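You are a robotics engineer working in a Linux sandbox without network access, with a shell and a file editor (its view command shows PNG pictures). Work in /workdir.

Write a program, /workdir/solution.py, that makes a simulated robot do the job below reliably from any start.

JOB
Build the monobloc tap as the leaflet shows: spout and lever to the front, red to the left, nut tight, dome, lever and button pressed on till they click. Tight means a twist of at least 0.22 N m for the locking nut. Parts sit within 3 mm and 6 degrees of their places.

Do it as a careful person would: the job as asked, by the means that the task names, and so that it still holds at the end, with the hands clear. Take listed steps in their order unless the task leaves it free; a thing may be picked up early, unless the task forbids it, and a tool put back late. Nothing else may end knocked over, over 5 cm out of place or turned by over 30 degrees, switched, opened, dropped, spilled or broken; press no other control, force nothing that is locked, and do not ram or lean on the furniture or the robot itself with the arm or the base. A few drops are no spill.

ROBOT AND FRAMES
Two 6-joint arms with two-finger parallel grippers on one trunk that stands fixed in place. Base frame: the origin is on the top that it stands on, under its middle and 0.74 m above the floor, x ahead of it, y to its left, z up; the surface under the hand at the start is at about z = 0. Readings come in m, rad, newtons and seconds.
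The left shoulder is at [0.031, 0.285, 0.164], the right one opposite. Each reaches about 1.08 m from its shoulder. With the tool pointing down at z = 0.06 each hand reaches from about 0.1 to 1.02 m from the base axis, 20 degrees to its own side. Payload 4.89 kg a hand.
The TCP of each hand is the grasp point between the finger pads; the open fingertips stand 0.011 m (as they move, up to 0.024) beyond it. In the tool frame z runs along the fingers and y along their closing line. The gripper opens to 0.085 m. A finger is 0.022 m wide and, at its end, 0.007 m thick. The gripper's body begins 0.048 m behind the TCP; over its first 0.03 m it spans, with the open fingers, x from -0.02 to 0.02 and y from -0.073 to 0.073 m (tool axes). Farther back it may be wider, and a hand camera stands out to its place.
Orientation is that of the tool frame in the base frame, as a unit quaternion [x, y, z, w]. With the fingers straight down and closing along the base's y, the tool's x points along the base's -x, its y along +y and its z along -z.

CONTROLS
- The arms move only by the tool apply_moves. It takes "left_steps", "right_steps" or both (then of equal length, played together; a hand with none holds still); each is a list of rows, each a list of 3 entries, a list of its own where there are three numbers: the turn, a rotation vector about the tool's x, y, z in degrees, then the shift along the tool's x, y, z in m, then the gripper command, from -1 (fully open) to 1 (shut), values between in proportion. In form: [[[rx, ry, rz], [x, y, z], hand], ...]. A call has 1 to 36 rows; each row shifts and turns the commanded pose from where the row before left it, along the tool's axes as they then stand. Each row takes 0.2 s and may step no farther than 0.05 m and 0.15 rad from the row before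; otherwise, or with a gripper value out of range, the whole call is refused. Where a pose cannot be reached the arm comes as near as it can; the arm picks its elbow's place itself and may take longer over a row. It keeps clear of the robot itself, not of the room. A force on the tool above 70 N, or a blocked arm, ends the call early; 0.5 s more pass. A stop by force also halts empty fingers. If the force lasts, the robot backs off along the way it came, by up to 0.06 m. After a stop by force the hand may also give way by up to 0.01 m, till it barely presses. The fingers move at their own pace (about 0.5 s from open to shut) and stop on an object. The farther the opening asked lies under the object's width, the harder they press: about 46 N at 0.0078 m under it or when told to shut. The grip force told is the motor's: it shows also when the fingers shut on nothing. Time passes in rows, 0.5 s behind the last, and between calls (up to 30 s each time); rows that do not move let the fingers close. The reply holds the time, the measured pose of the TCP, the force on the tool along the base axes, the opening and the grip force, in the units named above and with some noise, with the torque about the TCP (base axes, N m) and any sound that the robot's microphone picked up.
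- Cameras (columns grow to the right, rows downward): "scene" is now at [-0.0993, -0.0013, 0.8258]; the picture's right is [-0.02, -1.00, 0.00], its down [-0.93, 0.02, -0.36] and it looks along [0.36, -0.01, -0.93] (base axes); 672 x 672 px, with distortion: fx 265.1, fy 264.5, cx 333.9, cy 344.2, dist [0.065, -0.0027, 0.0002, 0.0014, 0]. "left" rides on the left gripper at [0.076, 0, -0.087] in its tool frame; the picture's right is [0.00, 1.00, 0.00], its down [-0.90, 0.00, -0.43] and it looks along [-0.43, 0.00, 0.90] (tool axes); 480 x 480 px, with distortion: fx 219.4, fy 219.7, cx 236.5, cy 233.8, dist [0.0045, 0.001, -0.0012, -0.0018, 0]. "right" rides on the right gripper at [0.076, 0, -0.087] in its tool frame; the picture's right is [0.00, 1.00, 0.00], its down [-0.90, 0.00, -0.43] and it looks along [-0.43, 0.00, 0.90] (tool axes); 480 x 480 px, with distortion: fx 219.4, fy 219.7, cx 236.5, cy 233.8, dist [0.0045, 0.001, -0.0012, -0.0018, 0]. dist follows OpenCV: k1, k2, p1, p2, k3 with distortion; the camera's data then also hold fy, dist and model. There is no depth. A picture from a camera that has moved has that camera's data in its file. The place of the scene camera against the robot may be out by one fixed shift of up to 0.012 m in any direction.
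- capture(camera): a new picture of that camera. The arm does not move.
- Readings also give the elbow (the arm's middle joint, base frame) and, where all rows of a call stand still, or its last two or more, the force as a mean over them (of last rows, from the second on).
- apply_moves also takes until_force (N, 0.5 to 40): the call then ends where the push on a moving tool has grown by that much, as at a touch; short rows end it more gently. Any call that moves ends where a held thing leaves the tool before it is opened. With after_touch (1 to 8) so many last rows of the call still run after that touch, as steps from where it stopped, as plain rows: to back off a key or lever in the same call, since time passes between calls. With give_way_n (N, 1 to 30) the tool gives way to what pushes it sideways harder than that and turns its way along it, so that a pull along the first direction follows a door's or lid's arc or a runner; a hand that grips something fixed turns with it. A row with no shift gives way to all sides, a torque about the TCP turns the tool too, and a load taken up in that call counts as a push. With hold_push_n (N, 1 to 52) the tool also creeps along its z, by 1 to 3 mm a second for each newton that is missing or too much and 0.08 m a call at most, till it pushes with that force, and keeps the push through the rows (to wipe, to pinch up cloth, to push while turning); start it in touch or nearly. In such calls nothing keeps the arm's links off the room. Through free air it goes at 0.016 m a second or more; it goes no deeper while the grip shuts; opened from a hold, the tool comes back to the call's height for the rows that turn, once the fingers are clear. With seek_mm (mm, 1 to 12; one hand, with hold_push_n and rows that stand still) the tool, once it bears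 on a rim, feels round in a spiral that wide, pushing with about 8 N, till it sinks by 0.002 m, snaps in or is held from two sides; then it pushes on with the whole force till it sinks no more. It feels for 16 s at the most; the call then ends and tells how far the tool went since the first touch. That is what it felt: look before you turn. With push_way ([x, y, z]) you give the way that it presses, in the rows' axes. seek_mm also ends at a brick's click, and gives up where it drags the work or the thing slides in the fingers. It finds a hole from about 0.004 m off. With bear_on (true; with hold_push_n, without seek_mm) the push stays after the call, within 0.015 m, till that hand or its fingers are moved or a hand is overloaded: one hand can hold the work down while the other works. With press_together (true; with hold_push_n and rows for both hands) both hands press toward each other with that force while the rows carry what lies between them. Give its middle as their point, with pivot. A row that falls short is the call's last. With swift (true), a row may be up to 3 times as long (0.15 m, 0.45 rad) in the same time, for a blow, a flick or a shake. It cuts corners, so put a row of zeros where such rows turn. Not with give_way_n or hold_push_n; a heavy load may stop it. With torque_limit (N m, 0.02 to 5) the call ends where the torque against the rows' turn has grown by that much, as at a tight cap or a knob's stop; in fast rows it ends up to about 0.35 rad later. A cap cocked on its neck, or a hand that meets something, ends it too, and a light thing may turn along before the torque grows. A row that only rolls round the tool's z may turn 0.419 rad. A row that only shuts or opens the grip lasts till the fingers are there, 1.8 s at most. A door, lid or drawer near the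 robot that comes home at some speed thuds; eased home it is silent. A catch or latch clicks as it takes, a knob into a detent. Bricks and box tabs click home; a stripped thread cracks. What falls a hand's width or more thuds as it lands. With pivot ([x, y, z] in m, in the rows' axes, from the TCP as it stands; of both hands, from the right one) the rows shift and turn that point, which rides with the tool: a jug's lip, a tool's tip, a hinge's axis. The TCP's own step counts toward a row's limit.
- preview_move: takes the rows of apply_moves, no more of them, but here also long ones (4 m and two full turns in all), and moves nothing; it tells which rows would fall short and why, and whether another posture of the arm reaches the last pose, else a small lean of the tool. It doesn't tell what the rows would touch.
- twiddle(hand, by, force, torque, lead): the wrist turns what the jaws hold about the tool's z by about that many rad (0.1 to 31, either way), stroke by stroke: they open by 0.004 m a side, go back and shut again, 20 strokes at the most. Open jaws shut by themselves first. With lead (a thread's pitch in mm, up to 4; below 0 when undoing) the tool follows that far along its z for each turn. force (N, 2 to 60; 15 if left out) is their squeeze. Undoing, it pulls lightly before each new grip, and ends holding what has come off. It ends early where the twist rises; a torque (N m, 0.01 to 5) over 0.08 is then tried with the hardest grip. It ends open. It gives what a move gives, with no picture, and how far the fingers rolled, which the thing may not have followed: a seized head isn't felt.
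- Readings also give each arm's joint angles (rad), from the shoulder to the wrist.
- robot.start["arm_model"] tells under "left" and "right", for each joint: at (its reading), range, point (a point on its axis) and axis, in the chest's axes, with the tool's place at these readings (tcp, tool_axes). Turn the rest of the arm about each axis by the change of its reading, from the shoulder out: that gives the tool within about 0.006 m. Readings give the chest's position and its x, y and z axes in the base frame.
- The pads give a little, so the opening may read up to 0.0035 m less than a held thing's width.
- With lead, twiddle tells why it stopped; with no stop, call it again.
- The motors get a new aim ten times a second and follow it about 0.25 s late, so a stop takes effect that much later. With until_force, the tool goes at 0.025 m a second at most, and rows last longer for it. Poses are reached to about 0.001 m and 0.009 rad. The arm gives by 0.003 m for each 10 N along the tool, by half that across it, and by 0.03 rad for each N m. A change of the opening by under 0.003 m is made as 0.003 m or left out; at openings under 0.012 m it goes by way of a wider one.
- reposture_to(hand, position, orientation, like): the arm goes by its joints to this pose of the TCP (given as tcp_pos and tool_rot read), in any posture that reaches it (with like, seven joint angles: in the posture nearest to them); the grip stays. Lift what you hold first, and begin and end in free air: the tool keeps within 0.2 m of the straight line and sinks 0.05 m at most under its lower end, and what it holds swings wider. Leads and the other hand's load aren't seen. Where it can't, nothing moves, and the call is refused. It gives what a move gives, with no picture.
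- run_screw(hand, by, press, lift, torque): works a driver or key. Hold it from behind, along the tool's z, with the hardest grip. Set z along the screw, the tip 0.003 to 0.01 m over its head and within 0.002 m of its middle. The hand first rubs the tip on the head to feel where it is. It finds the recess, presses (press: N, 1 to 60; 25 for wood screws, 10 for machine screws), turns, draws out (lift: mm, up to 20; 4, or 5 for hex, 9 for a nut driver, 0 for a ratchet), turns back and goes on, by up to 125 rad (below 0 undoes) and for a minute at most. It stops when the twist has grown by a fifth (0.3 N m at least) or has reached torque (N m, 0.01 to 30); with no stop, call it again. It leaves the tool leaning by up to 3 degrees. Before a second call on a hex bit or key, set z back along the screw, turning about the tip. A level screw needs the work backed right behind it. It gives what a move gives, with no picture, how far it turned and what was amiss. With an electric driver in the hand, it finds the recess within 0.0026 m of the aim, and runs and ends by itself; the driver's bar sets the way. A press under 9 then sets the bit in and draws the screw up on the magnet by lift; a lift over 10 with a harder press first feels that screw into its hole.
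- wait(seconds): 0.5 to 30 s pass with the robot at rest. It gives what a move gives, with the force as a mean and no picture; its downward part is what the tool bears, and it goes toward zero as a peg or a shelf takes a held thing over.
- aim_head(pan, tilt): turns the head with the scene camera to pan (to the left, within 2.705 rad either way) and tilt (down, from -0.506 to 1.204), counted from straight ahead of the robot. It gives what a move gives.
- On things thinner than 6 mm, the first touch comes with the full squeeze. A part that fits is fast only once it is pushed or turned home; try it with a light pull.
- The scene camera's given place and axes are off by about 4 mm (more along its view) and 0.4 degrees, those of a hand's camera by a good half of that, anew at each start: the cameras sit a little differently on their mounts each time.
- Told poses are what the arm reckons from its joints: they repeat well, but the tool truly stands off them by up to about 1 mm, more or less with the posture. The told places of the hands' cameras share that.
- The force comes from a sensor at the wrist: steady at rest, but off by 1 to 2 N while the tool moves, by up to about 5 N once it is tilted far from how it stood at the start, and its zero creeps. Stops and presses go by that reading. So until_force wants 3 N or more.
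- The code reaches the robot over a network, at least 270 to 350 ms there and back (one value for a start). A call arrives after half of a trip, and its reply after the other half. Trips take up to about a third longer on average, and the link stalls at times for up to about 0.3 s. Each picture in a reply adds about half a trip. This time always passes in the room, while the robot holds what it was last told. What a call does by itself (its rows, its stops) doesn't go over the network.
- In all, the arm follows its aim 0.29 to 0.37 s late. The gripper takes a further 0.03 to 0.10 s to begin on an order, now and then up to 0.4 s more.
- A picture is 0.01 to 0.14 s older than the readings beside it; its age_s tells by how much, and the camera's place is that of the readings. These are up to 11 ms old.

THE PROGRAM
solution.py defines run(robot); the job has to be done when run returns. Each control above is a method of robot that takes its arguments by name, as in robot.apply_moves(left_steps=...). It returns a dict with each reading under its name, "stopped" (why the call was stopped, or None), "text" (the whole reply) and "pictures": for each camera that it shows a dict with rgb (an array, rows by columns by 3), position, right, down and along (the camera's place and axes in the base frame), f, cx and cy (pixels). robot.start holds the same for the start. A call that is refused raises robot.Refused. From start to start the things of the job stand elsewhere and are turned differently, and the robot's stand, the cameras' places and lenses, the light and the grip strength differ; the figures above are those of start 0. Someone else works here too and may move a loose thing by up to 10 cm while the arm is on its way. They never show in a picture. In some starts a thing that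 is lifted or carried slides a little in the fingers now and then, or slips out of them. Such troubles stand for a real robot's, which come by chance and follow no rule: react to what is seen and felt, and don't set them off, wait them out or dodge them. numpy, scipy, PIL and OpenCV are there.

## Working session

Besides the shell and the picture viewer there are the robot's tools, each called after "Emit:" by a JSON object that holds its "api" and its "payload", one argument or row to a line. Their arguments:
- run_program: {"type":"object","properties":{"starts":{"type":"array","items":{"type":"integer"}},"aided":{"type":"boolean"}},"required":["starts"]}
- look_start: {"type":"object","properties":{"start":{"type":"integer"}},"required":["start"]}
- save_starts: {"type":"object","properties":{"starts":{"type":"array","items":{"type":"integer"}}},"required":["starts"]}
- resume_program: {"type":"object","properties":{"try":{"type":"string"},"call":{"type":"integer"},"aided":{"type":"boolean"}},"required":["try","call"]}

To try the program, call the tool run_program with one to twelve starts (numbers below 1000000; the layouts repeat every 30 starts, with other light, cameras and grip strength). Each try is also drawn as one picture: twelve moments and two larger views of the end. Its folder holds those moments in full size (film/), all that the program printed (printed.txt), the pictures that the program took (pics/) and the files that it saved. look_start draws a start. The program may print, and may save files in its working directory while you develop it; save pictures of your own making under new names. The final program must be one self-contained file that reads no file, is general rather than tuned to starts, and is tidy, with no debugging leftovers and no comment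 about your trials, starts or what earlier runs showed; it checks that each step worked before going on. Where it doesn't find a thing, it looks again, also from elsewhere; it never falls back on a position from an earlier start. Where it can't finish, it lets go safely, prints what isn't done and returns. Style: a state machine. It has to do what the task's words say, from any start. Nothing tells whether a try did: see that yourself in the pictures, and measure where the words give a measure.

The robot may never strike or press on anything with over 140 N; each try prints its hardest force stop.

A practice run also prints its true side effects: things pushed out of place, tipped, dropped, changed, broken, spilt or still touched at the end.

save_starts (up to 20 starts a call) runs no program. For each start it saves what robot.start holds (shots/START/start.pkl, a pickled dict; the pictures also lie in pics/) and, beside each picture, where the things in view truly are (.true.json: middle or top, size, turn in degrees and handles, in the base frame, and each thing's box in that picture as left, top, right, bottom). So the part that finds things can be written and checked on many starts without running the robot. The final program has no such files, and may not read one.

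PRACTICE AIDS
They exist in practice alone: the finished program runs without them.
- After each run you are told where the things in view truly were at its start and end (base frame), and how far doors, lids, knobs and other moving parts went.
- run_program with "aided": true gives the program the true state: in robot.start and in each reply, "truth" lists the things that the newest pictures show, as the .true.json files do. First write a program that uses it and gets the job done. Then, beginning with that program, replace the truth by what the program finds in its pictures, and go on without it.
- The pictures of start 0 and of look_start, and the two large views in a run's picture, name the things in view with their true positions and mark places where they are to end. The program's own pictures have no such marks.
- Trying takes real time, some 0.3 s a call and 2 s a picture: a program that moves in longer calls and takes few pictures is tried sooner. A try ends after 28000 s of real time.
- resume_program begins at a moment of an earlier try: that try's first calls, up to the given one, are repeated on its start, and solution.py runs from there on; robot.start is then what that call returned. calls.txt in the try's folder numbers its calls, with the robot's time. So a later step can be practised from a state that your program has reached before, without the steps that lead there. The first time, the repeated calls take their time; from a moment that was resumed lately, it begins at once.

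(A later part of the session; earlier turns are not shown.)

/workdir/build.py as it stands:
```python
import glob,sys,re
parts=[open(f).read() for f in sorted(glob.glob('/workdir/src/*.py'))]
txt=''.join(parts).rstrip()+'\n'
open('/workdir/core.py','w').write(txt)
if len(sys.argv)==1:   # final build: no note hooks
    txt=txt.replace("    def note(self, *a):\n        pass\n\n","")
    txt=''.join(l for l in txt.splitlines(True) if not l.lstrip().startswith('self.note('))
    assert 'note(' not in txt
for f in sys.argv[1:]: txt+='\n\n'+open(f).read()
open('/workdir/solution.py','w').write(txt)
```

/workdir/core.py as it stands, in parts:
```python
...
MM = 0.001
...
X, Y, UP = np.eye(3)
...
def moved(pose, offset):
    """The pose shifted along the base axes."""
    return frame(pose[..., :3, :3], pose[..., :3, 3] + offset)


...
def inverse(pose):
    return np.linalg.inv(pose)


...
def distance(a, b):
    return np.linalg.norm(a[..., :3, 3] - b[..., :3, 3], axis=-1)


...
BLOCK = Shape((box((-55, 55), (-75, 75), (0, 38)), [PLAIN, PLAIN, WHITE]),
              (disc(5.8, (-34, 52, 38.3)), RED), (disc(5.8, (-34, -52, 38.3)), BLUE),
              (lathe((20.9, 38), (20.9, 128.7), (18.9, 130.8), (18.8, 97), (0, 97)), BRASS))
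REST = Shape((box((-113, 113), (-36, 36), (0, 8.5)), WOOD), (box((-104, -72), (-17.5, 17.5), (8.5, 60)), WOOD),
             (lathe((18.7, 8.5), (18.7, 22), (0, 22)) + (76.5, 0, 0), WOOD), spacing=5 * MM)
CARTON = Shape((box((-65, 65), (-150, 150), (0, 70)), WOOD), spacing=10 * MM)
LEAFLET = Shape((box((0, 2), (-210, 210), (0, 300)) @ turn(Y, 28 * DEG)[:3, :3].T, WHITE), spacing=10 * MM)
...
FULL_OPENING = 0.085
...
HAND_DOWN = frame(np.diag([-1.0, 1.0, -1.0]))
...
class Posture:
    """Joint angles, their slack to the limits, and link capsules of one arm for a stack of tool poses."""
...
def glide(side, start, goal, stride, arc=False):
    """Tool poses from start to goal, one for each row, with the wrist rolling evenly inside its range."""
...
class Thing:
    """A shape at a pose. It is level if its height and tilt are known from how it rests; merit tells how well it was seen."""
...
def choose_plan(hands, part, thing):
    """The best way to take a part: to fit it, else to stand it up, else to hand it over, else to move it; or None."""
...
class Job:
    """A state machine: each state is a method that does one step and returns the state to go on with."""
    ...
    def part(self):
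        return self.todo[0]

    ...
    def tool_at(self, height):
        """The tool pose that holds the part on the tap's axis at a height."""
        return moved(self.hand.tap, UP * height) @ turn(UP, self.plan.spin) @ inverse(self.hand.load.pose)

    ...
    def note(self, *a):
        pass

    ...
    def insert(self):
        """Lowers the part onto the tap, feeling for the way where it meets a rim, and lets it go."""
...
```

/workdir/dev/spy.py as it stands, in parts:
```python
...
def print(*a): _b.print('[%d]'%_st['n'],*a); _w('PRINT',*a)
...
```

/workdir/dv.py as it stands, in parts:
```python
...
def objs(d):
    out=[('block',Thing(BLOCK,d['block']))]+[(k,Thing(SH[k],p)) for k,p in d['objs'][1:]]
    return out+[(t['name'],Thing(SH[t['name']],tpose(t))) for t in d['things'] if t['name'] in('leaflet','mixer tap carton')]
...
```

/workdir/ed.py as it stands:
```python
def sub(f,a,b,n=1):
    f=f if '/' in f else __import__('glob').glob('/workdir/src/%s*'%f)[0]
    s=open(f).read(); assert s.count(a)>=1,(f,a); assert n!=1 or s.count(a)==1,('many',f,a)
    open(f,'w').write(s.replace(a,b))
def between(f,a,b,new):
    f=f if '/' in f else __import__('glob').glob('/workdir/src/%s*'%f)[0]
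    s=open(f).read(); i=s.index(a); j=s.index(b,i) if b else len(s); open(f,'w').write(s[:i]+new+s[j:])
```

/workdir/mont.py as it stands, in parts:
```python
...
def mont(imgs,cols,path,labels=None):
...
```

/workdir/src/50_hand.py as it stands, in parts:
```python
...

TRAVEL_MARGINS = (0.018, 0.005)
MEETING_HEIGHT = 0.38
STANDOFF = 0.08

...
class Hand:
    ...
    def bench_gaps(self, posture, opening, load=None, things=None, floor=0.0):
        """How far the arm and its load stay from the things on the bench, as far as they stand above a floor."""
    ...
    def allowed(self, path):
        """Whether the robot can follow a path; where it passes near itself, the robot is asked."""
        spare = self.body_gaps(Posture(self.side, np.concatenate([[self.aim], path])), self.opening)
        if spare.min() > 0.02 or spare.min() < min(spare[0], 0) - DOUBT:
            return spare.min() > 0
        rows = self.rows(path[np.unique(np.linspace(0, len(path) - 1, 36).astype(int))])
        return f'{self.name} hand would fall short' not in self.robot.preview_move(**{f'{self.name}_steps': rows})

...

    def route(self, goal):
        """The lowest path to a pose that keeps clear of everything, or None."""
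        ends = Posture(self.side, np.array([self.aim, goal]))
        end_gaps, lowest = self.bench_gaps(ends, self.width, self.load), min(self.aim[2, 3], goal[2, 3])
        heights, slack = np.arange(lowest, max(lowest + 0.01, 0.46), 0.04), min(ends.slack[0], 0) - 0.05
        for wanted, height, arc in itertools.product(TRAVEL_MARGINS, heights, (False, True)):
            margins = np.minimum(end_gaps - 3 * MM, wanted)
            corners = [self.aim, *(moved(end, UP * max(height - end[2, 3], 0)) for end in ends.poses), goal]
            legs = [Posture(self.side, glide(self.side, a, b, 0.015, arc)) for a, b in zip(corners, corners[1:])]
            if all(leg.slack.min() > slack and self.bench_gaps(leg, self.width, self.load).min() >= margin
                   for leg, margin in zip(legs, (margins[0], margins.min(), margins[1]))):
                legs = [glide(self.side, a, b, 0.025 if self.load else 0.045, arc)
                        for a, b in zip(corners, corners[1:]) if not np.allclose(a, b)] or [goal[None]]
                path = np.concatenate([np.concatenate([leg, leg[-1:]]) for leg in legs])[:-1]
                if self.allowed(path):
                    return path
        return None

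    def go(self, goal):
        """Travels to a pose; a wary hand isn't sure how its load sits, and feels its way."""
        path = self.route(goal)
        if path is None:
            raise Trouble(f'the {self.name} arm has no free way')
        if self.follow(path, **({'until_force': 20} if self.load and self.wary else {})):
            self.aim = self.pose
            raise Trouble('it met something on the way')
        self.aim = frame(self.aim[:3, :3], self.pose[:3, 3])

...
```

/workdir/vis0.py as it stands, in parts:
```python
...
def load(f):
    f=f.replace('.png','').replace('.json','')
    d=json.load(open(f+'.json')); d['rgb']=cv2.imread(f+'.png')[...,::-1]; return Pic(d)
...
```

```bash
cd /workdir && cat src/40_parts.py; ls runs/034_start138/pics | sed -n 1,60p | tr '\n' ' '; cat runs/034_start138/pics/055_right.json
```

```text
# ---------------------------------------------------------------- the parts and how they are held

EVERY_WAY = tuple(range(0, 360, 15))
BLOCK_TOP = 38 * MM
BODY_TOP = 131 * MM
REST_TOP = 8.5 * MM
HALF_WIDTH = 0.585
TO_THE_WALL = 0.37
ON_ITS_SIDE, AS_IT_IS = np.pi / 2, np.pi


@dataclass
class Hold:
    """A stretch of a part for the pads to close on, in millimetres and degrees in the part's frame.

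    The fingertips may reach by depth beyond its middle, and the pads may close at any of the turns about its axis.
    """
    middle: tuple
    width: float
    depth: float
    turns: tuple = EVERY_WAY
    axis_pitch: float = 0

    @property
    def opening(self):
        return min(self.width * MM + 14 * MM, FULL_OPENING)

    def tip_height(self, poses):
        """The height of the fingertips' lowest corner at some tool poses."""
        x, y, z = np.moveaxis(poses[..., 2, :3], -1, 0)
        return (poses[..., 2, 3] + z * tip_reach(self.width * MM)
                - np.abs(x) * PAD_HALF_WIDTH - np.abs(y) * (self.opening / 2 + 4 * MM))

    def grasps(self, leans=(0,), sideways=(0,), depths=(np.inf,)):
        """Tool poses in the part's frame, and how far each is from the best grip."""
        depths = np.unique(np.minimum(depths, self.depth))
        turns, leans, sideways, depths = combinations(self.turns, leans, sideways, depths)
        offsets = np.column_stack([sideways * MM, 0 * depths, depths * MM - tip_reach(self.width * MM)])
        place = frame(origin=np.array(self.middle) * MM) @ turn(Y, self.axis_pitch * DEG)
        poses = place @ turn(UP, turns * DEG) @ turn(Y, leans * DEG) @ HAND_DOWN @ frame(origin=offsets)
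        return poses, np.abs(sideways) / 15 + 0.5 * (1 - depths / self.depth)


@dataclass(eq=False)
class Part:
    """A part of the tap. Heights are those of its origin over the bench.

    It goes down the tap without force as far as snug and ends at seat. It is fitted by the first of its holds.
    The fingertips, at press_opening, feel and press a face that lies crown over its origin. It is set down
    in the last of its stances, and may fall into any of its odd stances.
    """
    name: str
    shape: Shape
    snug: float
    seat: float
    holds: list
    stances: list
    odd_stances: list = field(default_factory=list)
    keyed: bool = False
    screws: bool = False
    clicks: bool = False
    crown: float = None
    press_opening: float = 0.0

    @property
    def slides_on(self):
        """Whether it is let go at snug to drop the rest of the way."""
        return self.snug > self.seat + 0.02

    @property
    def rests(self):
        """Tilts from which it rights itself when it is let go."""
        steady = np.arctan2(self.shape.high[1], self.shape.middle[2]) - 20 * DEG
        return np.linspace(0, steady, int(steady / (16 * DEG)) + 2)

    @property
    def set_down_tilts(self):
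        """Tilts at which it may be set down, the best first; the spout is turned over by way of its side."""
        return np.append(self.rests, [ON_ITS_SIDE] * (self.shape is SPOUT))

    def tap_stances(self, top):
        """How it may come to lie on the tap, which is built up to a height."""
        upright = [lying(self.shape, floor=floor, yaws=self.stances[0].yaws, leaning=True)
                   for floor in (self.seat if self.slides_on else self.snug, top)]
        return upright + [lying(self.shape, pitch=20, floor=top - 0.012, leaning=True)]


def standing(shape, yaws):
    return [lying(shape, yaws=yaws)]


def tumbled(shape, yaws, pitches, leanings=()):
    """The stances of a round part that has fallen: on a fixture, tipped over, or leaning on something."""
    return [lying(shape, floor=BLOCK_TOP, yaws=yaws), lying(shape, floor=REST_TOP, yaws=yaws),
            *(lying(shape, pitch=pitch, yaws=360 if pitch % 180 else yaws) for pitch in pitches),
            *(lying(shape, pitch=pitch, leaning=True) for pitch in leanings)]


def on_its_side(shape, droop, leaning=False):
    """The stances of a part that lies on its left or right side, with its long end drooping by some degrees."""
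    return [lying(shape, roll=side * 90, spin=side * droop, leaning=leaning) for side in (1, -1)]


def bearing_ring(name, snug, seat):
    return Part(name, BEARING_RING, snug, seat, [Hold((0, 0, 6), 50.8, 5)],
                standing(BEARING_RING, 0), tumbled(BEARING_RING, 0, [90], [15, 45, 70]))


PARTS = [
    Part('base ring', BASE_RING, 0.080, 0.038, [Hold((0, 0, 6), 56.8, 5), Hold((0, 0, 4), 56.8, 5)],
         standing(BASE_RING, 0), tumbled(BASE_RING, 0, [90, 180], [15, 45, 70])),
    bearing_ring('lower bearing ring', 0.077, 0.048),
    Part('spout', SPOUT, 0.056, 0.056,
         [Hold((-55, 0, 38), 20.8, 13, (0, 180)),
          *(Hold((-x, 0, 14 + 0.437 * x), 20.8, 10, axis_pitch=-66) for x in (60, 85, 110))],
         [lying(SPOUT, floor=REST_TOP), lying(SPOUT, pitch=-19)],
         [lying(SPOUT, roll=180, pitch=-13), *on_its_side(SPOUT, 6)], keyed=True),
    bearing_ring('upper bearing ring', 0.106, 0.106),
    Part('cartridge', CARTRIDGE, 0.0998, 0.0998, [Hold((0, 0, 58), 8.8, 8, (0, 90, 180, 270)), Hold((0, 0, 24), 34.8, 10)],
         standing(CARTRIDGE, 360), tumbled(CARTRIDGE, 360, [45, 90]), keyed=True, crown=0.066),
    Part('locking nut', NUT, 0.1255, 0.121, [Hold((0, 0, 21), 31.5, 5, tuple(range(30, 360, 60))), Hold((0, 0, 9), 46.6, 8)],
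         standing(NUT, 60), tumbled(NUT, 60, [90, 124, 180], [20]), screws=True, crown=0.026, press_opening=0.018),
    Part('dome', DOME, 0.116, 0.1145, [Hold((0, 0, 15), 52.7, 7)],
         standing(DOME, 0), tumbled(DOME, 0, [90, 180], [20]), clicks=True, crown=0.035, press_opening=0.033),
    Part('lever', LEVER, 0.1515, 0.150,
         [Hold((0, 0, 15), 39.5, 7, (0, 180)), Hold((0, 0, 15), 39.5, 7), Hold((0, 0, 5), 39.5, 5)],
         standing(LEVER, 360),
         [*tumbled(LEVER, 360, [-24, 176]), *on_its_side(LEVER, 8), *on_its_side(LEVER, -26, leaning=True)],
         keyed=True, clicks=True, crown=0.025, press_opening=0.016),
    Part('button', BUTTON, 0.177, 0.1755, [Hold((0, 0, 6.5), 18, 5), Hold((0, 0, 2), 18, 2)],
         standing(BUTTON, 360), tumbled(BUTTON, 360, [90, 180]), keyed=True, clicks=True, crown=0.009),
]

SWIVEL_HOLD = Hold((-125, 0, 69), 20.8, 9, (0, 180))


class Bench:
    """What is known to stand and lie on the bench."""

    def __init__(self):
        self.fixtures, self.built, self.loose, self.ruled_out = [], [], [], []

    def __iter__(self):
        return iter(self.fixtures + self.built + self.loose)

    def besides(self, thing):
        return [other for other in self if other is not thing]

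    @property
    def spout(self):
        """The spout, once it is on the tap."""
        return next((thing for thing in self.built if thing.shape is SPOUT), None)

    @property
    def printed(self):
        """The things that bear pictures of parts."""
        return [thing for thing in self.fixtures if thing.shape in (LEAFLET, CARTON)]

    @property
    def wall(self):
        """How far ahead the bench ends at the wall."""
        return self.fixtures[0].pose[0, 3] + TO_THE_WALL if self.fixtures else np.inf

    @property
    def tap_top(self):
        return max([BODY_TOP] + [thing.skin[:, 2].max() for thing in self.built if thing.shape is not SPOUT])

    def on_axis(self, thing, within):
        """Whether a thing's origin lies within some distance of the tap's axis."""
        return np.linalg.norm((thing.pose - self.fixtures[0].pose)[:2, 3]) < within

    def holds(self, thing):
        """Whether a thing lies on this bench."""
        return not self.fixtures or (abs(thing.middle[1] - self.fixtures[0].middle[1]) < HALF_WIDTH
                                     and thing.middle[0] < self.wall)

    def find_fixtures(self, views):
        """Looks for the things that stay where they are; False if the block with the tap's body is missing."""
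        overheads = [Overhead(view) for view in views]
        self.fixtures = []
        for shape, yaws, share in ((BLOCK, 60, 0.55), (LEAFLET, 50, 0.1), (CARTON, 50, 0.1), (REST, 360, 0.55)):
            found = search(shape, standing(shape, yaws), views, overheads, self.fixtures, 20, share)
            self.fixtures += [thing for thing in found if thing.merit > 0.22 and self.holds(thing)][:1]
            if not self.fixtures:
                return False
        return True

    def orient_rest(self, views):
        """Tells the two ends of the spout's rest apart, once the spout that lies on it is known."""
        for rest in (thing for thing in self.fixtures if thing.shape is REST):
            rest.pose = likeliest(REST, rest.pose @ turn(UP, [0, np.pi]), views, self.besides(rest)).pose

    def plausible(self, thing):
        """Whether a thing lies on this bench, inside nothing solid, and not just where the fingers found nothing."""
        points = carry(thing.pose, thing.shape.spots[::5])
        points = points + 2 * MM * (UP + unit(thing.middle - points))
        on_tap = self.on_axis(thing, 0.02) and thing.middle[2] > BLOCK_TOP
        inside = not on_tap and any(other.hides(thing.middle + 3 * UP, points).mean() > 0.12
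                                    for other in self.fixtures if other.shape is not LEAFLET)
        missed = any(other.shape is thing.shape and np.linalg.norm(other.middle - thing.middle) < 4 * MM
                     and other.pose[:3, 2] @ thing.pose[:3, 2] > 0.98 for other in self.ruled_out)
        return self.holds(thing) and not inside and not missed

    def hunt(self, part, views, known):
        """Candidates for a part that has fallen among some known things and may lie in any way."""
        solid = self.fixtures + self.built
        views = [view.without(self.printed + known) for view in views]
        props, found = cKDTree(np.vstack([thing.skin for thing in solid + known])), []
        overheads = [Overhead(view) for view in views]
        for stance in part.tap_stances(self.tap_top):
            things = search(part.shape, [stance], views, overheads, solid, tries=4, share=0.3)
            found += [thing for thing in things if self.on_axis(thing, 0.02) and thing.merit > LIKELY]
        views = [view.without(self.built) for view in views]
        overheads = [Overhead(view) for view in views]
        for stance in part.stances + part.odd_stances:
            things = search(part.shape, [stance], views, overheads, solid, tries=5, share=0.45)
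            found += [thing for thing in things
                      if not stance.propped or thing.merit > LIKELY and props.query(thing.skin)[0].min() < 4 * MM]
        return found

    def scan(self, views, parts, fallen=None):
        """Brings the places of some loose parts up to date; one of them may have fallen."""
        def showing(thing, others):
            return [view for view in views
                    if np.linalg.norm(thing.middle - view.eye) < 0.4 and share_in_view(thing, view, others) > 0.55]

        tracked, solid = [], self.fixtures + self.built
        for thing in self.loose:
            others = self.besides(thing)
            useful = showing(thing, others)
            tracked.append(turned_best(refit(thing, useful, others), useful, others) if useful else thing)

        wanted, fresh, overheads = [part.shape for part in parts], [], []
        for part in {part.shape: part for part in parts}.values():
            if sum(thing.shape is part.shape and thing.merit > SURE for thing in tracked) < wanted.count(part.shape):
                overheads = overheads or [Overhead(view.without(self.printed)) for view in views]
                fresh += search(part.shape, part.stances, views, overheads, solid)
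        if fallen:
            known = [thing for thing in tracked if thing.shape is not fallen.shape and thing.merit > FOUND]
            tracked, fresh = ([right_side_up(thing, showing(thing, solid), solid) if thing.shape is fallen.shape else thing
                               for thing in things] for things in (tracked, fresh + self.hunt(fallen, views, known)))

        def rank(thing):
            followed = thing in tracked and not (fallen and thing.shape is fallen.shape)
            return thing.merit + thing.shape.radius + 0.1 * followed + 0.05 * thing.level + 0.03 * (tilt(thing.pose) < 0.1)

        self.loose, free = [], [view.without([]) for view in views]
        for thing in sorted((thing for thing in tracked + fresh if thing.merit > FOUND), key=rank, reverse=True):
            shares = [(share_in_view(thing, whole), share_in_view(thing, rest)) for whole, rest in zip(views, free)]
            covered = [rest < 0.6 * whole for whole, rest in shares if whole > 0.3]
            taken = bool(covered) and all(covered)
            near = any(np.linalg.norm(thing.middle - other.middle) < 0.015 for other in self.loose)
            if thing.shape in wanted and not taken and not near and self.plausible(thing):
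                wanted.remove(thing.shape)
                self.loose.append(thing)
                free = [view.without([thing]) for view in free]


000_left.json 000_left.png 000_right.json 000_right.png 000_scene.json 000_scene.png 005_left.json 005_left.png 008_left.json 008_left.png 012_right.json 012_right.png 014_right.json 014_right.png 017_right.json 017_right.png 020_right.json 020_right.png 022_right.json 022_right.png 027_left.json 027_left.png 030_left.json 030_left.png 032_left.json 032_left.png 036_right.json 036_right.png 039_right.json 039_right.png 048_right.json 048_right.png 055_right.json 055_right.png 058_right.json 058_right.png 061_right.json 061_right.png 071_right.json 071_right.png 075_right.json 075_right.png 078_right.json 078_right.png 080_right.json 080_right.png 082_right.json 082_right.png 086_left.json 086_left.png 088_left.json 088_left.png 093_right.json 093_right.png 096_right.json 096_right.png 103_right.json 103_right.png 113_right.json 113_right.png {"position": [0.3161, -0.1787, 0.268], "right": [-0.5765, 0.8171, -0.0068], "down": [0.736, 0.5229, 0.4301], "along": [0.3549, 0.2429, -0.9028], "f": 219.4, "cx": 236.5, "cy": 233.8, "fy": 219.7, "dist": [0.0045, 0.001, -0.0012, -0.0018, 0], "model": "radial", "age_s": 0.02}
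```

```bash
cd /workdir && cp solution.py final_034.py && python3 build.py dev/spy.py && tail -3 solution.py
```

```text
def run(robot):
    try: Job(_Spy(robot)).run()
    except Exception: _w(_tb.format_exc()); raise
```

Emit:
{"api": "run_program", "payload": {
  "starts": [138,130],
  "aided": true
}}

```text
start 138: the program ran to its end; ended at 725 s after 306 calls; force stops 0; side effects: none; picture: runs/035_start138/film.png
truly, at the start (base frame, m): chrome base ring middle [0.272, -0.161, 0.005], turned 1.0 degrees; bearing ring middle [0.299, -0.072, 0.004], turned -166.0 degrees; bearing ring middle [0.25, 0.299, 0.004], turned 62.0 degrees; swivel spout middle [0.354, -0.306, 0.056], turned -79.0 degrees; tap cartridge middle [0.222, 0.035, 0.033], turned 42.0 degrees; locking nut middle [0.381, 0.081, 0.013], turned 176.0 degrees; chrome dome middle [0.359, 0.162, 0.018], turned 80.0 degrees; tap lever middle [0.443, -0.486, 0.018], turned 151.0 degrees; leaflet middle [0.607, -0.142, 0.133], turned -84.0 degrees; mixer tap carton middle [0.655, -0.565, 0.035], turned -93.0 degrees; spout rest middle [0.354, -0.306, 0.031], turned -79.0 degrees
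truly, at the end (base frame, m): chrome base ring middle [0.38, -0.135, 0.043], turned 8.0 degrees; bearing ring middle [0.38, -0.135, 0.052], turned -134.0 degrees; bearing ring middle [0.38, -0.135, 0.11], turned 42.0 degrees; swivel spout middle [0.303, -0.133, 0.102], turned -91.0 degrees; tap cartridge middle [0.38, -0.135, 0.133], turned -90.0 degrees; locking nut middle [0.38, -0.135, 0.134], turned 176.0 degrees; chrome dome middle [0.38, -0.135, 0.132], turned 73.0 degrees; tap lever middle [0.344, -0.135, 0.168], turned -90.0 degrees; red and blue button middle [0.38, -0.135, 0.181], turned -87.0 degrees; spout rest middle [0.354, -0.306, 0.031], turned -79.0 degrees; mixer tap carton middle [0.655, -0.565, 0.035], turned -93.0 degrees
[144] locking nut: it slipped out of the fingers
[159] locking nut: it slipped out of the fingers
[279] button: it sits wrongly and is taken off again
[306] The tap is built.

start 130: the program ran to its end; ended at 637 s after 249 calls; force stops 0; side effects: none; picture: runs/035_start130/film.png
truly, at the start (base frame, m): chrome base ring middle [0.282, 0.087, 0.005], turned -151.0 degrees; bearing ring middle [0.476, 0.249, 0.004], turned -128.0 degrees; swivel spout middle [0.334, -0.091, 0.056], turned -91.0 degrees; tap cartridge middle [0.186, 0.04, 0.033], turned 7.0 degrees; locking nut middle [0.379, 0.278, 0.013], turned -127.0 degrees; chrome dome middle [0.514, 0.335, 0.018], turned -93.0 degrees; tap lever middle [0.405, -0.18, 0.018], turned -97.0 degrees; red and blue button middle [0.443, -0.259, 0.005], turned -173.0 degrees; leaflet middle [0.658, 0.031, 0.133], turned -88.0 degrees; spout rest middle [0.333, -0.091, 0.031], turned -91.0 degrees; mixer tap carton middle [0.655, -0.365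, 0.035], turned -93.0 degrees
truly, at the end (base frame, m): chrome base ring middle [0.38, 0.065, 0.043], turned 177.0 degrees; bearing ring middle [0.38, 0.065, 0.11], turned 33.0 degrees; bearing ring middle [0.38, 0.065, 0.052], turned -163.0 degrees; swivel spout middle [0.303, 0.066, 0.102], turned -90.0 degrees; chrome dome middle [0.38, 0.065, 0.132], turned -105.0 degrees; tap lever middle [0.343, 0.065, 0.168], turned -90.0 degrees; red and blue button middle [0.38, 0.065, 0.181], turned -90.0 degrees; hood switch module middle [0.32, -0.829, 0.02], turned -88.0 degrees
[249] The tap is built.
```

```bash
cd /workdir && cat > solution.py <<'E'
def run(robot):
    s=robot.start
    for k,v in s.items():
        if k not in ('pictures','arm_model','truth') and (k.startswith('right') or k in('stopped','time_s','heard')): print(k,v)
    o=robot.capture(camera='right')
    for t in o.get('truth',[]): print(t['name'],t['centre'],t.get('yaw'),t.get('tilt'))
    robot.capture(camera='scene')
E
```

```text
(no output)
```

Emit:
{"api": "resume_program", "payload": {
  "try": "034_start138",
  "call": 50,
  "aided": true
}}

```text
start 138: the program ran to its end; ended at 131 s after 2 calls; force stops 0; side effects: mx bearing0 is still touched; picture: runs/036_start138/film.png
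truly, at the start (base frame, m): chrome base ring middle [0.272, -0.161, 0.005], turned 1.0 degrees; bearing ring middle [0.299, -0.072, 0.004], turned -166.0 degrees; bearing ring middle [0.25, 0.299, 0.004], turned 62.0 degrees; swivel spout middle [0.354, -0.306, 0.056], turned -79.0 degrees; tap cartridge middle [0.222, 0.035, 0.033], turned 42.0 degrees; locking nut middle [0.381, 0.081, 0.013], turned 176.0 degrees; chrome dome middle [0.359, 0.162, 0.018], turned 80.0 degrees; tap lever middle [0.443, -0.486, 0.018], turned 151.0 degrees; leaflet middle [0.607, -0.142, 0.133], turned -84.0 degrees; mixer tap carton middle [0.655, -0.565, 0.035], turned -93.0 degrees; spout rest middle [0.354, -0.306, 0.031], turned -79.0 degrees
truly, at the end (base frame, m): chrome base ring middle [0.38, -0.135, 0.043], turned 10.0 degrees; bearing ring middle [0.299, -0.072, 0.023], turned -166.0 degrees; bearing ring middle [0.25, 0.299, 0.004], turned 62.0 degrees; swivel spout middle [0.354, -0.306, 0.056], turned -79.0 degrees; tap cartridge middle [0.222, 0.035, 0.033], turned 42.0 degrees; locking nut middle [0.381, 0.081, 0.013], turned 176.0 degrees; chrome dome middle [0.359, 0.162, 0.018], turned 80.0 degrees; tap lever middle [0.443, -0.486, 0.018], turned 151.0 degrees; red and blue button middle [0.211, -0.438, 0.005], turned 101.0 degrees; spout rest middle [0.354, -0.306, 0.031], turned -79.0 degrees; leaflet middle [0.607, -0.142, 0.133], turned -84.0 degrees
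stopped None
time_s 129.7
right_tcp_pos [0.299, -0.072, 0.0407]
right_tool_rot [-0.002, 1.0, 0.001, 0.0]
right_force [-0.1, -0.2, 0.3]
right_wrist_torque [0.04, -0.02, -0.02]
right_gripper_width 0.0504
right_grasp_force 40.2
right_joint angles [0.646, 0.122, 0.0, 2.334, 2.456, 1.571, 0.644]
right_elbow [0.0969, -0.3829, 0.5861]
right joints allow a turn about the tool's z of [2.269, -3.665]
chrome base ring [0.38, -0.135, 0.043] 10.0 0
bearing ring [0.299, -0.072, 0.023] -166.0 0
bearing ring [0.25, 0.299, 0.004] 62.0 0
swivel spout [0.354, -0.306, 0.056] -79.0 0
tap cartridge [0.222, 0.035, 0.033] 42.0 0
locking nut [0.381, 0.081, 0.013] 176.0 0
chrome dome [0.359, 0.162, 0.018] 80.0 0
tap lever [0.443, -0.486, 0.018] 151.0 0
spout rest [0.354, -0.306, 0.031] -79.0 0
leaflet [0.607, -0.142, 0.133] -84.0 0
```

Emit:
{"api": "resume_program", "payload": {
  "try": "034_start138",
  "call": 51,
  "aided": true
}}

```text
start 138: the program ran to its end; ended at 134 s after 2 calls; force stops 1, the hardest at 87 N; side effects: mx bearing0 is still touched; picture: runs/037_start138/film.png
truly, at the start (base frame, m): chrome base ring middle [0.272, -0.161, 0.005], turned 1.0 degrees; bearing ring middle [0.299, -0.072, 0.004], turned -166.0 degrees; bearing ring middle [0.25, 0.299, 0.004], turned 62.0 degrees; swivel spout middle [0.354, -0.306, 0.056], turned -79.0 degrees; tap cartridge middle [0.222, 0.035, 0.033], turned 42.0 degrees; locking nut middle [0.381, 0.081, 0.013], turned 176.0 degrees; chrome dome middle [0.359, 0.162, 0.018], turned 80.0 degrees; tap lever middle [0.443, -0.486, 0.018], turned 151.0 degrees; leaflet middle [0.607, -0.142, 0.133], turned -84.0 degrees; mixer tap carton middle [0.655, -0.565, 0.035], turned -93.0 degrees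; spout rest middle [0.354, -0.306, 0.031], turned -79.0 degrees
truly, at the end (base frame, m): chrome base ring middle [0.38, -0.135, 0.043], turned 10.0 degrees; bearing ring middle [0.339, -0.111, 0.136], turned -141.0 degrees; bearing ring middle [0.25, 0.299, 0.004], turned 62.0 degrees; swivel spout middle [0.354, -0.306, 0.056], turned -79.0 degrees; tap cartridge middle [0.222, 0.035, 0.033], turned 42.0 degrees; locking nut middle [0.381, 0.081, 0.013], turned 176.0 degrees; chrome dome middle [0.359, 0.162, 0.018], turned 80.0 degrees; tap lever middle [0.443, -0.486, 0.018], turned 151.0 degrees; red and blue button middle [0.211, -0.438, 0.005], turned 101.0 degrees; spout rest middle [0.354, -0.306, 0.031], turned -79.0 degrees; leaflet middle [0.607, -0.142, 0.133], turned -84.0 degrees; small burner cap middle [0.265, 0.73, 0.006], turned -90.0 degrees
stopped stopped in row 10 (right hand): the force on the tool passed its limit at 87 N (the readings are from after the stop); the commanded pose is now the measured one
time_s 132.8
right_tcp_pos [0.341, -0.1121, 0.1532]
right_tool_rot [-0.221, 0.975, 0.021, -0.028]
right_force [0.3, -0.1, 1.5]
right_wrist_torque [-0.07, -0.08, -0.02]
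right_gripper_width 0.0504
right_grasp_force 40.3
right_joint angles [0.471, -0.101, 0.0, 2.171, 2.025, 1.518, 0.024]
right_elbow [0.0189, -0.4329, 0.5871]
right joints allow a turn about the tool's z of [2.967, -2.967]
chrome base ring [0.38, -0.135, 0.043] 10.0 0
bearing ring [0.339, -0.111, 0.136] -141.0 4
bearing ring [0.25, 0.299, 0.004] 62.0 0
swivel spout [0.354, -0.306, 0.056] -79.0 0
tap cartridge [0.222, 0.035, 0.033] 42.0 0
locking nut [0.381, 0.081, 0.013] 176.0 0
chrome dome [0.359, 0.162, 0.018] 80.0 0
tap lever [0.443, -0.486, 0.018] 151.0 0
red and blue button [0.211, -0.438, 0.005] 101.0 0
spout rest [0.354, -0.306, 0.031] -79.0 0
leaflet [0.607, -0.142, 0.133] -84.0 0
small burner cap [0.265, 0.73, 0.006] -90.0 0
```

```bash
cd /workdir && python3 - <<'E'
from ed import *
between('50','    def route(self, goal):','    def go(self, goal):','''    def route(self, goal):
        """The lowest path to a pose that keeps clear of everything, or None; only near a cramped end may it pass close."""
        ends = Posture(self.side, np.array([self.aim, goal]))
        end_gaps, lowest = self.bench_gaps(ends, self.width, self.load), min(self.aim[2, 3], goal[2, 3])
        heights, slack = np.arange(lowest, max(lowest + 0.01, 0.46), 0.04), min(ends.slack[0], 0) - 0.05
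        for wanted, height, arc in itertools.product(TRAVEL_MARGINS, heights, (False, True)):
            margins = np.minimum(end_gaps - 3 * MM, wanted)
            corners = [self.aim, *(moved(end, UP * max(height - end[2, 3], 0)) for end in ends.poses), goal]
            legs = [Posture(self.side, glide(self.side, a, b, 0.015, arc)) for a, b in zip(corners, corners[1:])]
            widening = (margins + MARGIN_GROWTH * distance(legs[1].poses[:, None], ends.poses)).min(axis=1)
            if all(leg.slack.min() > slack and np.all(self.bench_gaps(leg, self.width, self.load) >= margin)
                   for leg, margin in zip(legs, (margins[0], np.minimum(widening, wanted), margins[1]))):
                legs = [glide(self.side, a, b, 0.025 if self.load else 0.045, arc)
                        for a, b in zip(corners, corners[1:]) if not np.allclose(a, b)] or [goal[None]]
                path = np.concatenate([np.concatenate([leg, leg[-1:]]) for leg in legs])[:-1]
                if self.allowed(path):
                    return path
        return None

''')
sub('50','TRAVEL_MARGINS = (0.018, 0.005)\n','TRAVEL_MARGINS = (0.018, 0.005)\nMARGIN_GROWTH = 0.3\n')
E
cat ed.py; sed -n '/def route/,/def settle/p' src/50_hand.py; ls dev; cat dev/tplan.py
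```

```text
def sub(f,a,b,n=1):
    f=f if '/' in f else __import__('glob').glob('/workdir/src/%s*'%f)[0]
    s=open(f).read(); assert s.count(a)>=1,(f,a); assert n!=1 or s.count(a)==1,('many',f,a)
    open(f,'w').write(s.replace(a,b))
def between(f,a,b,new):
    f=f if '/' in f else __import__('glob').glob('/workdir/src/%s*'%f)[0]
    s=open(f).read(); i=s.index(a); j=s.index(b,i) if b else len(s); open(f,'w').write(s[:i]+new+s[j:])
    def route(self, goal):
        """The lowest path to a pose that keeps clear of everything, or None; only near a cramped end may it pass close."""
        ends = Posture(self.side, np.array([self.aim, goal]))
        end_gaps, lowest = self.bench_gaps(ends, self.width, self.load), min(self.aim[2, 3], goal[2, 3])
        heights, slack = np.arange(lowest, max(lowest + 0.01, 0.46), 0.04), min(ends.slack[0], 0) - 0.05
        for wanted, height, arc in itertools.product(TRAVEL_MARGINS, heights, (False, True)):
            margins = np.minimum(end_gaps - 3 * MM, wanted)
            corners = [self.aim, *(moved(end, UP * max(height - end[2, 3], 0)) for end in ends.poses), goal]
            legs = [Posture(self.side, glide(self.side, a, b, 0.015, arc)) for a, b in zip(corners, corners[1:])]
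            widening = (margins + MARGIN_GROWTH * distance(legs[1].poses[:, None], ends.poses)).min(axis=1)
            if all(leg.slack.min() > slack and np.all(self.bench_gaps(leg, self.width, self.load) >= margin)
                   for leg, margin in zip(legs, (margins[0], np.minimum(widening, wanted), margins[1]))):
                legs = [glide(self.side, a, b, 0.025 if self.load else 0.045, arc)
                        for a, b in zip(corners, corners[1:]) if not np.allclose(a, b)] or [goal[None]]
                path = np.concatenate([np.concatenate([leg, leg[-1:]]) for leg in legs])[:-1]
                if self.allowed(path):
                    return path
        return None

    def go(self, goal):
        """Travels to a pose; a wary hand isn't sure how its load sits, and feels its way."""
        path = self.route(goal)
        if path is None:
            raise Trouble(f'the {self.name} arm has no free way')
        if self.follow(path, **({'until_force': 20} if self.load and self.wary else {})):
            self.aim = self.pose
            raise Trouble('it met something on the way')
        self.aim = frame(self.aim[:3, :3], self.pose[:3, 3])

    def settle(self, goal, tolerance=0.7 * MM):
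btnflip.py
bundle.py
collect.py
colstat.py
drop.py
fitunder.py
flip.py
flippics.py
mkset.py
nut.py
probe.py
rescan.py
ringflip.py
ringpics.py
ringprof.py
slip.py
spoutdrop.py
spy.py
stats.py
tfalse.py
thand.py
tmeet.py
tnear.py
tnear2.py
tnear3.py
todd.py
tplan.py
tsearch.py
tspout.py
tspout2.py
ttake.py
import sys; sys.path.insert(0,'/workdir')
from dv import *
class R:
    def __init__(s,st): s.start=st
    def preview_move(s,**k): return {}
D=pickle.load(open('set2.pkl','rb'))
for run,d in D.items():
    st=pickle.load(open('shots/%s/start.pkl'%run.split('start')[1],'rb'))
    job=Job(R(st)); O=objs(d)
    job.bench.fixtures=[o for k,o in O if o.shape in(BLOCK,LEAFLET,CARTON,REST)]
    job.bench.loose=[o for k,o in O if o.shape not in(BLOCK,LEAFLET,CARTON,REST)]
    for h in job.hands:
        h.tap=d['block']; h.rest=h.aim=h.pose=moved(HAND_DOWN,[0.36,h.side*0.56,0.36])
    s=run[9:]
    while job.todo:
        t=job.target; t0=time.time()
        if t:
            p=choose_plan(job.hands,job.part,t)
            s+=' | %s %s'%(job.part.name.split()[-1][:4],'NONE' if p is None else '%s%s %.0f/%.0f'%(p.hand.name[0],'' if p.spin is not None else ' MOVE',heading(t.pose@p.grasp@HAND_DOWN)/DEG,180-tilt(t.pose@p.grasp)/DEG))+(' %.1fs'%(time.time()-t0) if time.time()-t0>1 else '')
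            job.bench.loose.remove(t)
        job.bench.built.append(Thing(job.part.shape,moved(d['block'],UP*job.part.seat))); job.todo.pop(0)
    print(s)
```

```bash
cd /workdir && sed -n 36,75p runs/034_start130/calls.txt | tr '\n' ';'; ls runs/034_start130/pics | grep png | sed -n 10,32p | tr '\n' ' '; cat mont.py | head -30
```

```text
36 90.5 s apply_moves;37 93.0 s apply_moves;38 100.6 s apply_moves;39 102.1 s apply_moves;40 103.8 s apply_moves;41 105.4 s apply_moves;42 105.7 s capture;43 108.3 s apply_moves;44 108.7 s capture;45 114.8 s apply_moves;46 117.5 s apply_moves;47 119.0 s apply_moves;48 119.3 s capture;49 122.3 s apply_moves;50 122.7 s capture;51 124.7 s apply_moves;52 125.1 s capture;53 130.3 s apply_moves;54 130.7 s capture;55 131.2 s preview_move;56 131.6 s preview_move;57 136.9 s apply_moves;58 137.3 s capture;59 143.4 s apply_moves;60 143.7 s capture;61 149.5 s apply_moves;62 149.9 s capture;63 152.3 s apply_moves;64 153.9 s apply_moves;65 169.8 s apply_moves;66 170.2 s capture;67 173.5 s apply_moves;68 186.1 s apply_moves;69 187.7 s apply_moves;70 189.3 s apply_moves;71 190.9 s apply_moves;72 191.3 s capture;73 195.2 s apply_moves;74 201.2 s apply_moves;75 201.5 s capture;022_right.png 026_left.png 029_left.png 031_left.png 034_left.png 037_left.png 045_left.png 054_left.png 057_left.png 062_left.png 065_left.png 067_left.png 070_left.png 074_left.png 077_left.png 080_left.png 085_left.png 092_left.png 096_right.png 098_right.png 105_right.png 112_right.png 116_left.png import sys,cv2,numpy as np
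def mont(imgs,cols,path,labels=None):
    h=max(i.shape[0] for i in imgs); w=max(i.shape[1] for i in imgs)
    rows=(len(imgs)+cols-1)//cols
    M=np.zeros((rows*h,cols*w,3),np.uint8)
    for k,i in enumerate(imgs):
        if i.ndim==2: i=cv2.cvtColor(i,cv2.COLOR_GRAY2BGR)
        i=i.copy()
        if labels: cv2.putText(i,str(labels[k]),(4,18),0,0.55,(0,255,255),2)
        M[k//cols*h:k//cols*h+i.shape[0],k%cols*w:k%cols*w+i.shape[1]]=i
    cv2.imwrite(path,M)
```

```bash
cd /workdir && python3 build.py dev/spy.py && cat > dev/troute.py <<'E'
import sys; sys.path.insert(0,'/workdir')
from dv import *
class R:
    def __init__(s,st): s.start=st
    def preview_move(s,**k): return {}
D=pickle.load(open('set2.pkl','rb'))
for run,d in D.items():
    st=pickle.load(open('shots/%s/start.pkl'%run.split('start')[1],'rb'))
    job=Job(R(st)); O=objs(d)
    job.bench.fixtures=[o for k,o in O if o.shape in(BLOCK,LEAFLET,CARTON,REST)]
    job.bench.loose=[o for k,o in O if o.shape not in(BLOCK,LEAFLET,CARTON,REST)]
    for h in job.hands:
        h.tap=d['block']; h.rest=h.aim=h.pose=moved(HAND_DOWN,[0.36,h.side*0.56,0.36])
    s=run[9:]
    while job.todo:
        t=job.target
        if t:
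            p=job.plan=choose_plan(job.hands,job.part,t)
            job.bench.loose.remove(t)
            if p is None: s+=' NONE'
            elif p.spin is None: s+=' move'
            else:
                h=job.hand=p.hand; h.aim=moved(t.pose@p.grasp,0.02*UP); h.width=p.hold.width*MM; h.load=Thing(t.shape,inverse(p.grasp))
                path=h.route(job.tool_at(job.bench.tap_top+0.02))
                if path is None: s+=' NOROUTE'
                else:
                    g=h.bench_gaps(Posture(h.side,path),h.width,h.load); far=np.linalg.norm(path[:,:2,3]-h.aim[:2,3],axis=1)>0.01
                    s+=' %d/%d'%(min(g[0],.099)/MM,min(g[far].min(),.099)/MM)
                h.load=None; h.width=FULL_OPENING; h.aim=h.rest
        job.bench.built.append(Thing(job.part.shape,moved(d['block'],UP*job.part.seat))); job.todo.pop(0)
    print(s,flush=True)
E
time ./py dev/troute.py
./py - <<'E'
import cv2
from mont import mont
n=['057_left','062_left','065_left','067_left','070_left','074_left']
mont([cv2.imread('runs/034_start130/pics/%s.png'%k) for k in n],3,'m130.png',n)
E
```

```text
start0 70/19 61/19 31/20 69/19 move 83/19 48/19 69/20 move
start1 7/20 67/20 31/20 move 64/18 15/19 75/19 64/17 move
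start3 18/20 12/20 37/20 48/19 19/20 77/19 75/19 45/17 66/18
start10 15/20 41/18 31/19 move 11/20 83/19 75/19 53/20 66/18
start12 move 44/20 31/20 17/20 move 42/19 move 46/19 move
start15 move 10/20 33/20 70/18 move 83/19 75/19 77/17 move
start18 25/20 5/20 31/20 move 99/18 39/19 75/19 76/18 move
start21 move 27/20 31/20 move 78/18 75/19 move 77/18 move
start27 70/18 54/20 32/20 move 99/19 51/19 75/19 move move
start29 23/20 67/18 31/20 69/19 54/18 83/19 75/19 63/17 move
start5 50/18 70/18 26/19 53/19 99/19 58/19 75/19 60/18 42/19
real	1m38.438s
user	1m36.581s
sys	0m7.964s
```

View /workdir/m130.png

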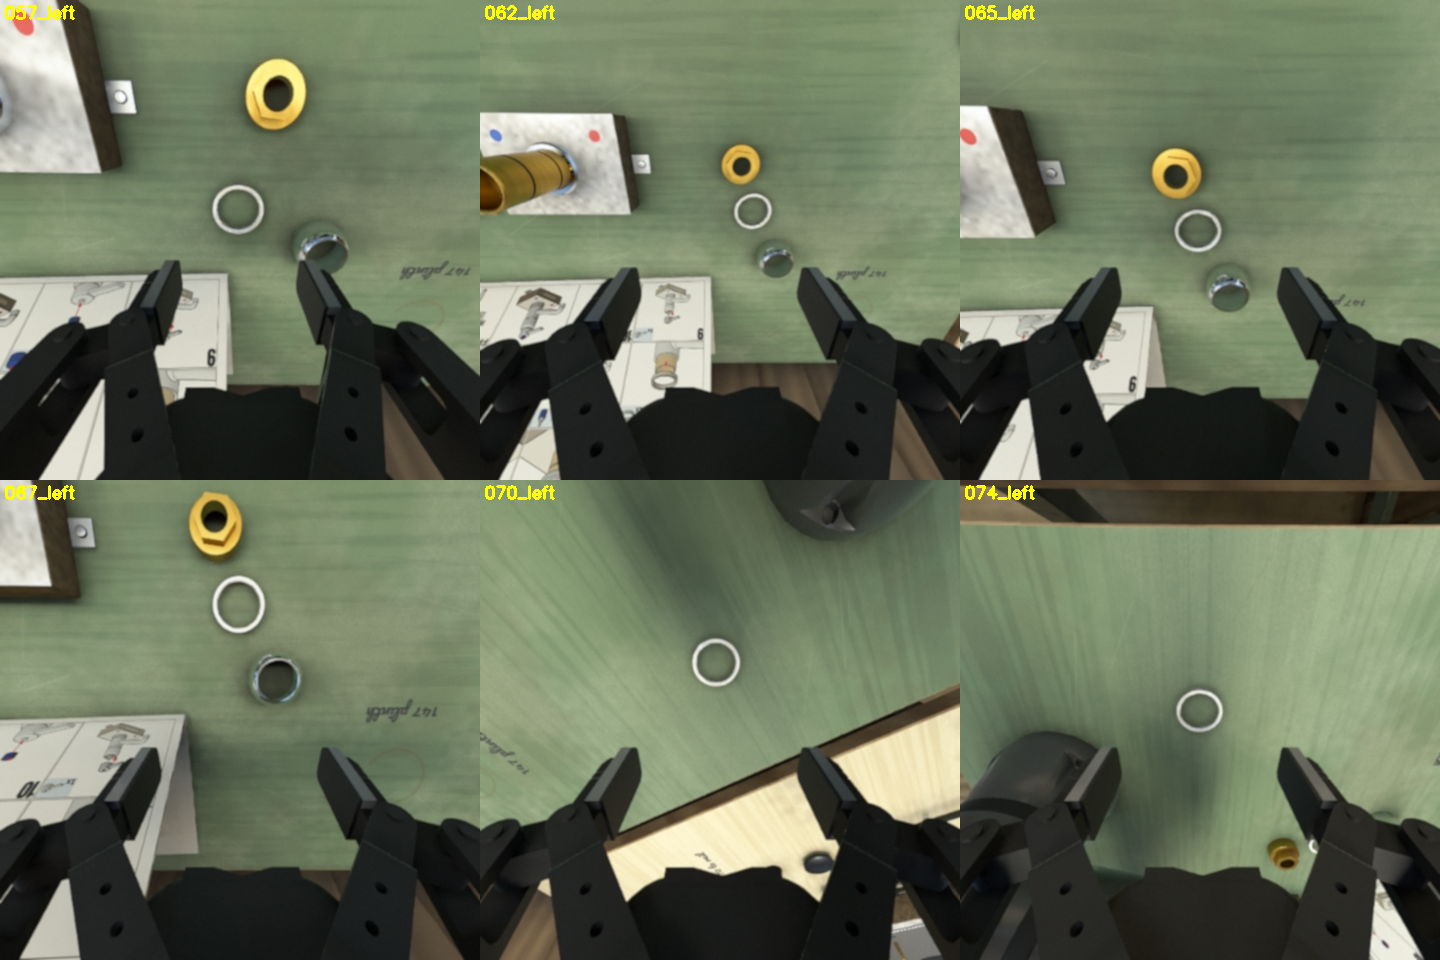

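```bash
cd /workdir && python3 build.py && grep -c "note(" solution.py; tail -3 solution.py; awk 'length>130' solution.py; cp -r src src_bak_038; cp solution.py final_038.py
```

```text
0

def run(robot):
    Job(robot).run()
```

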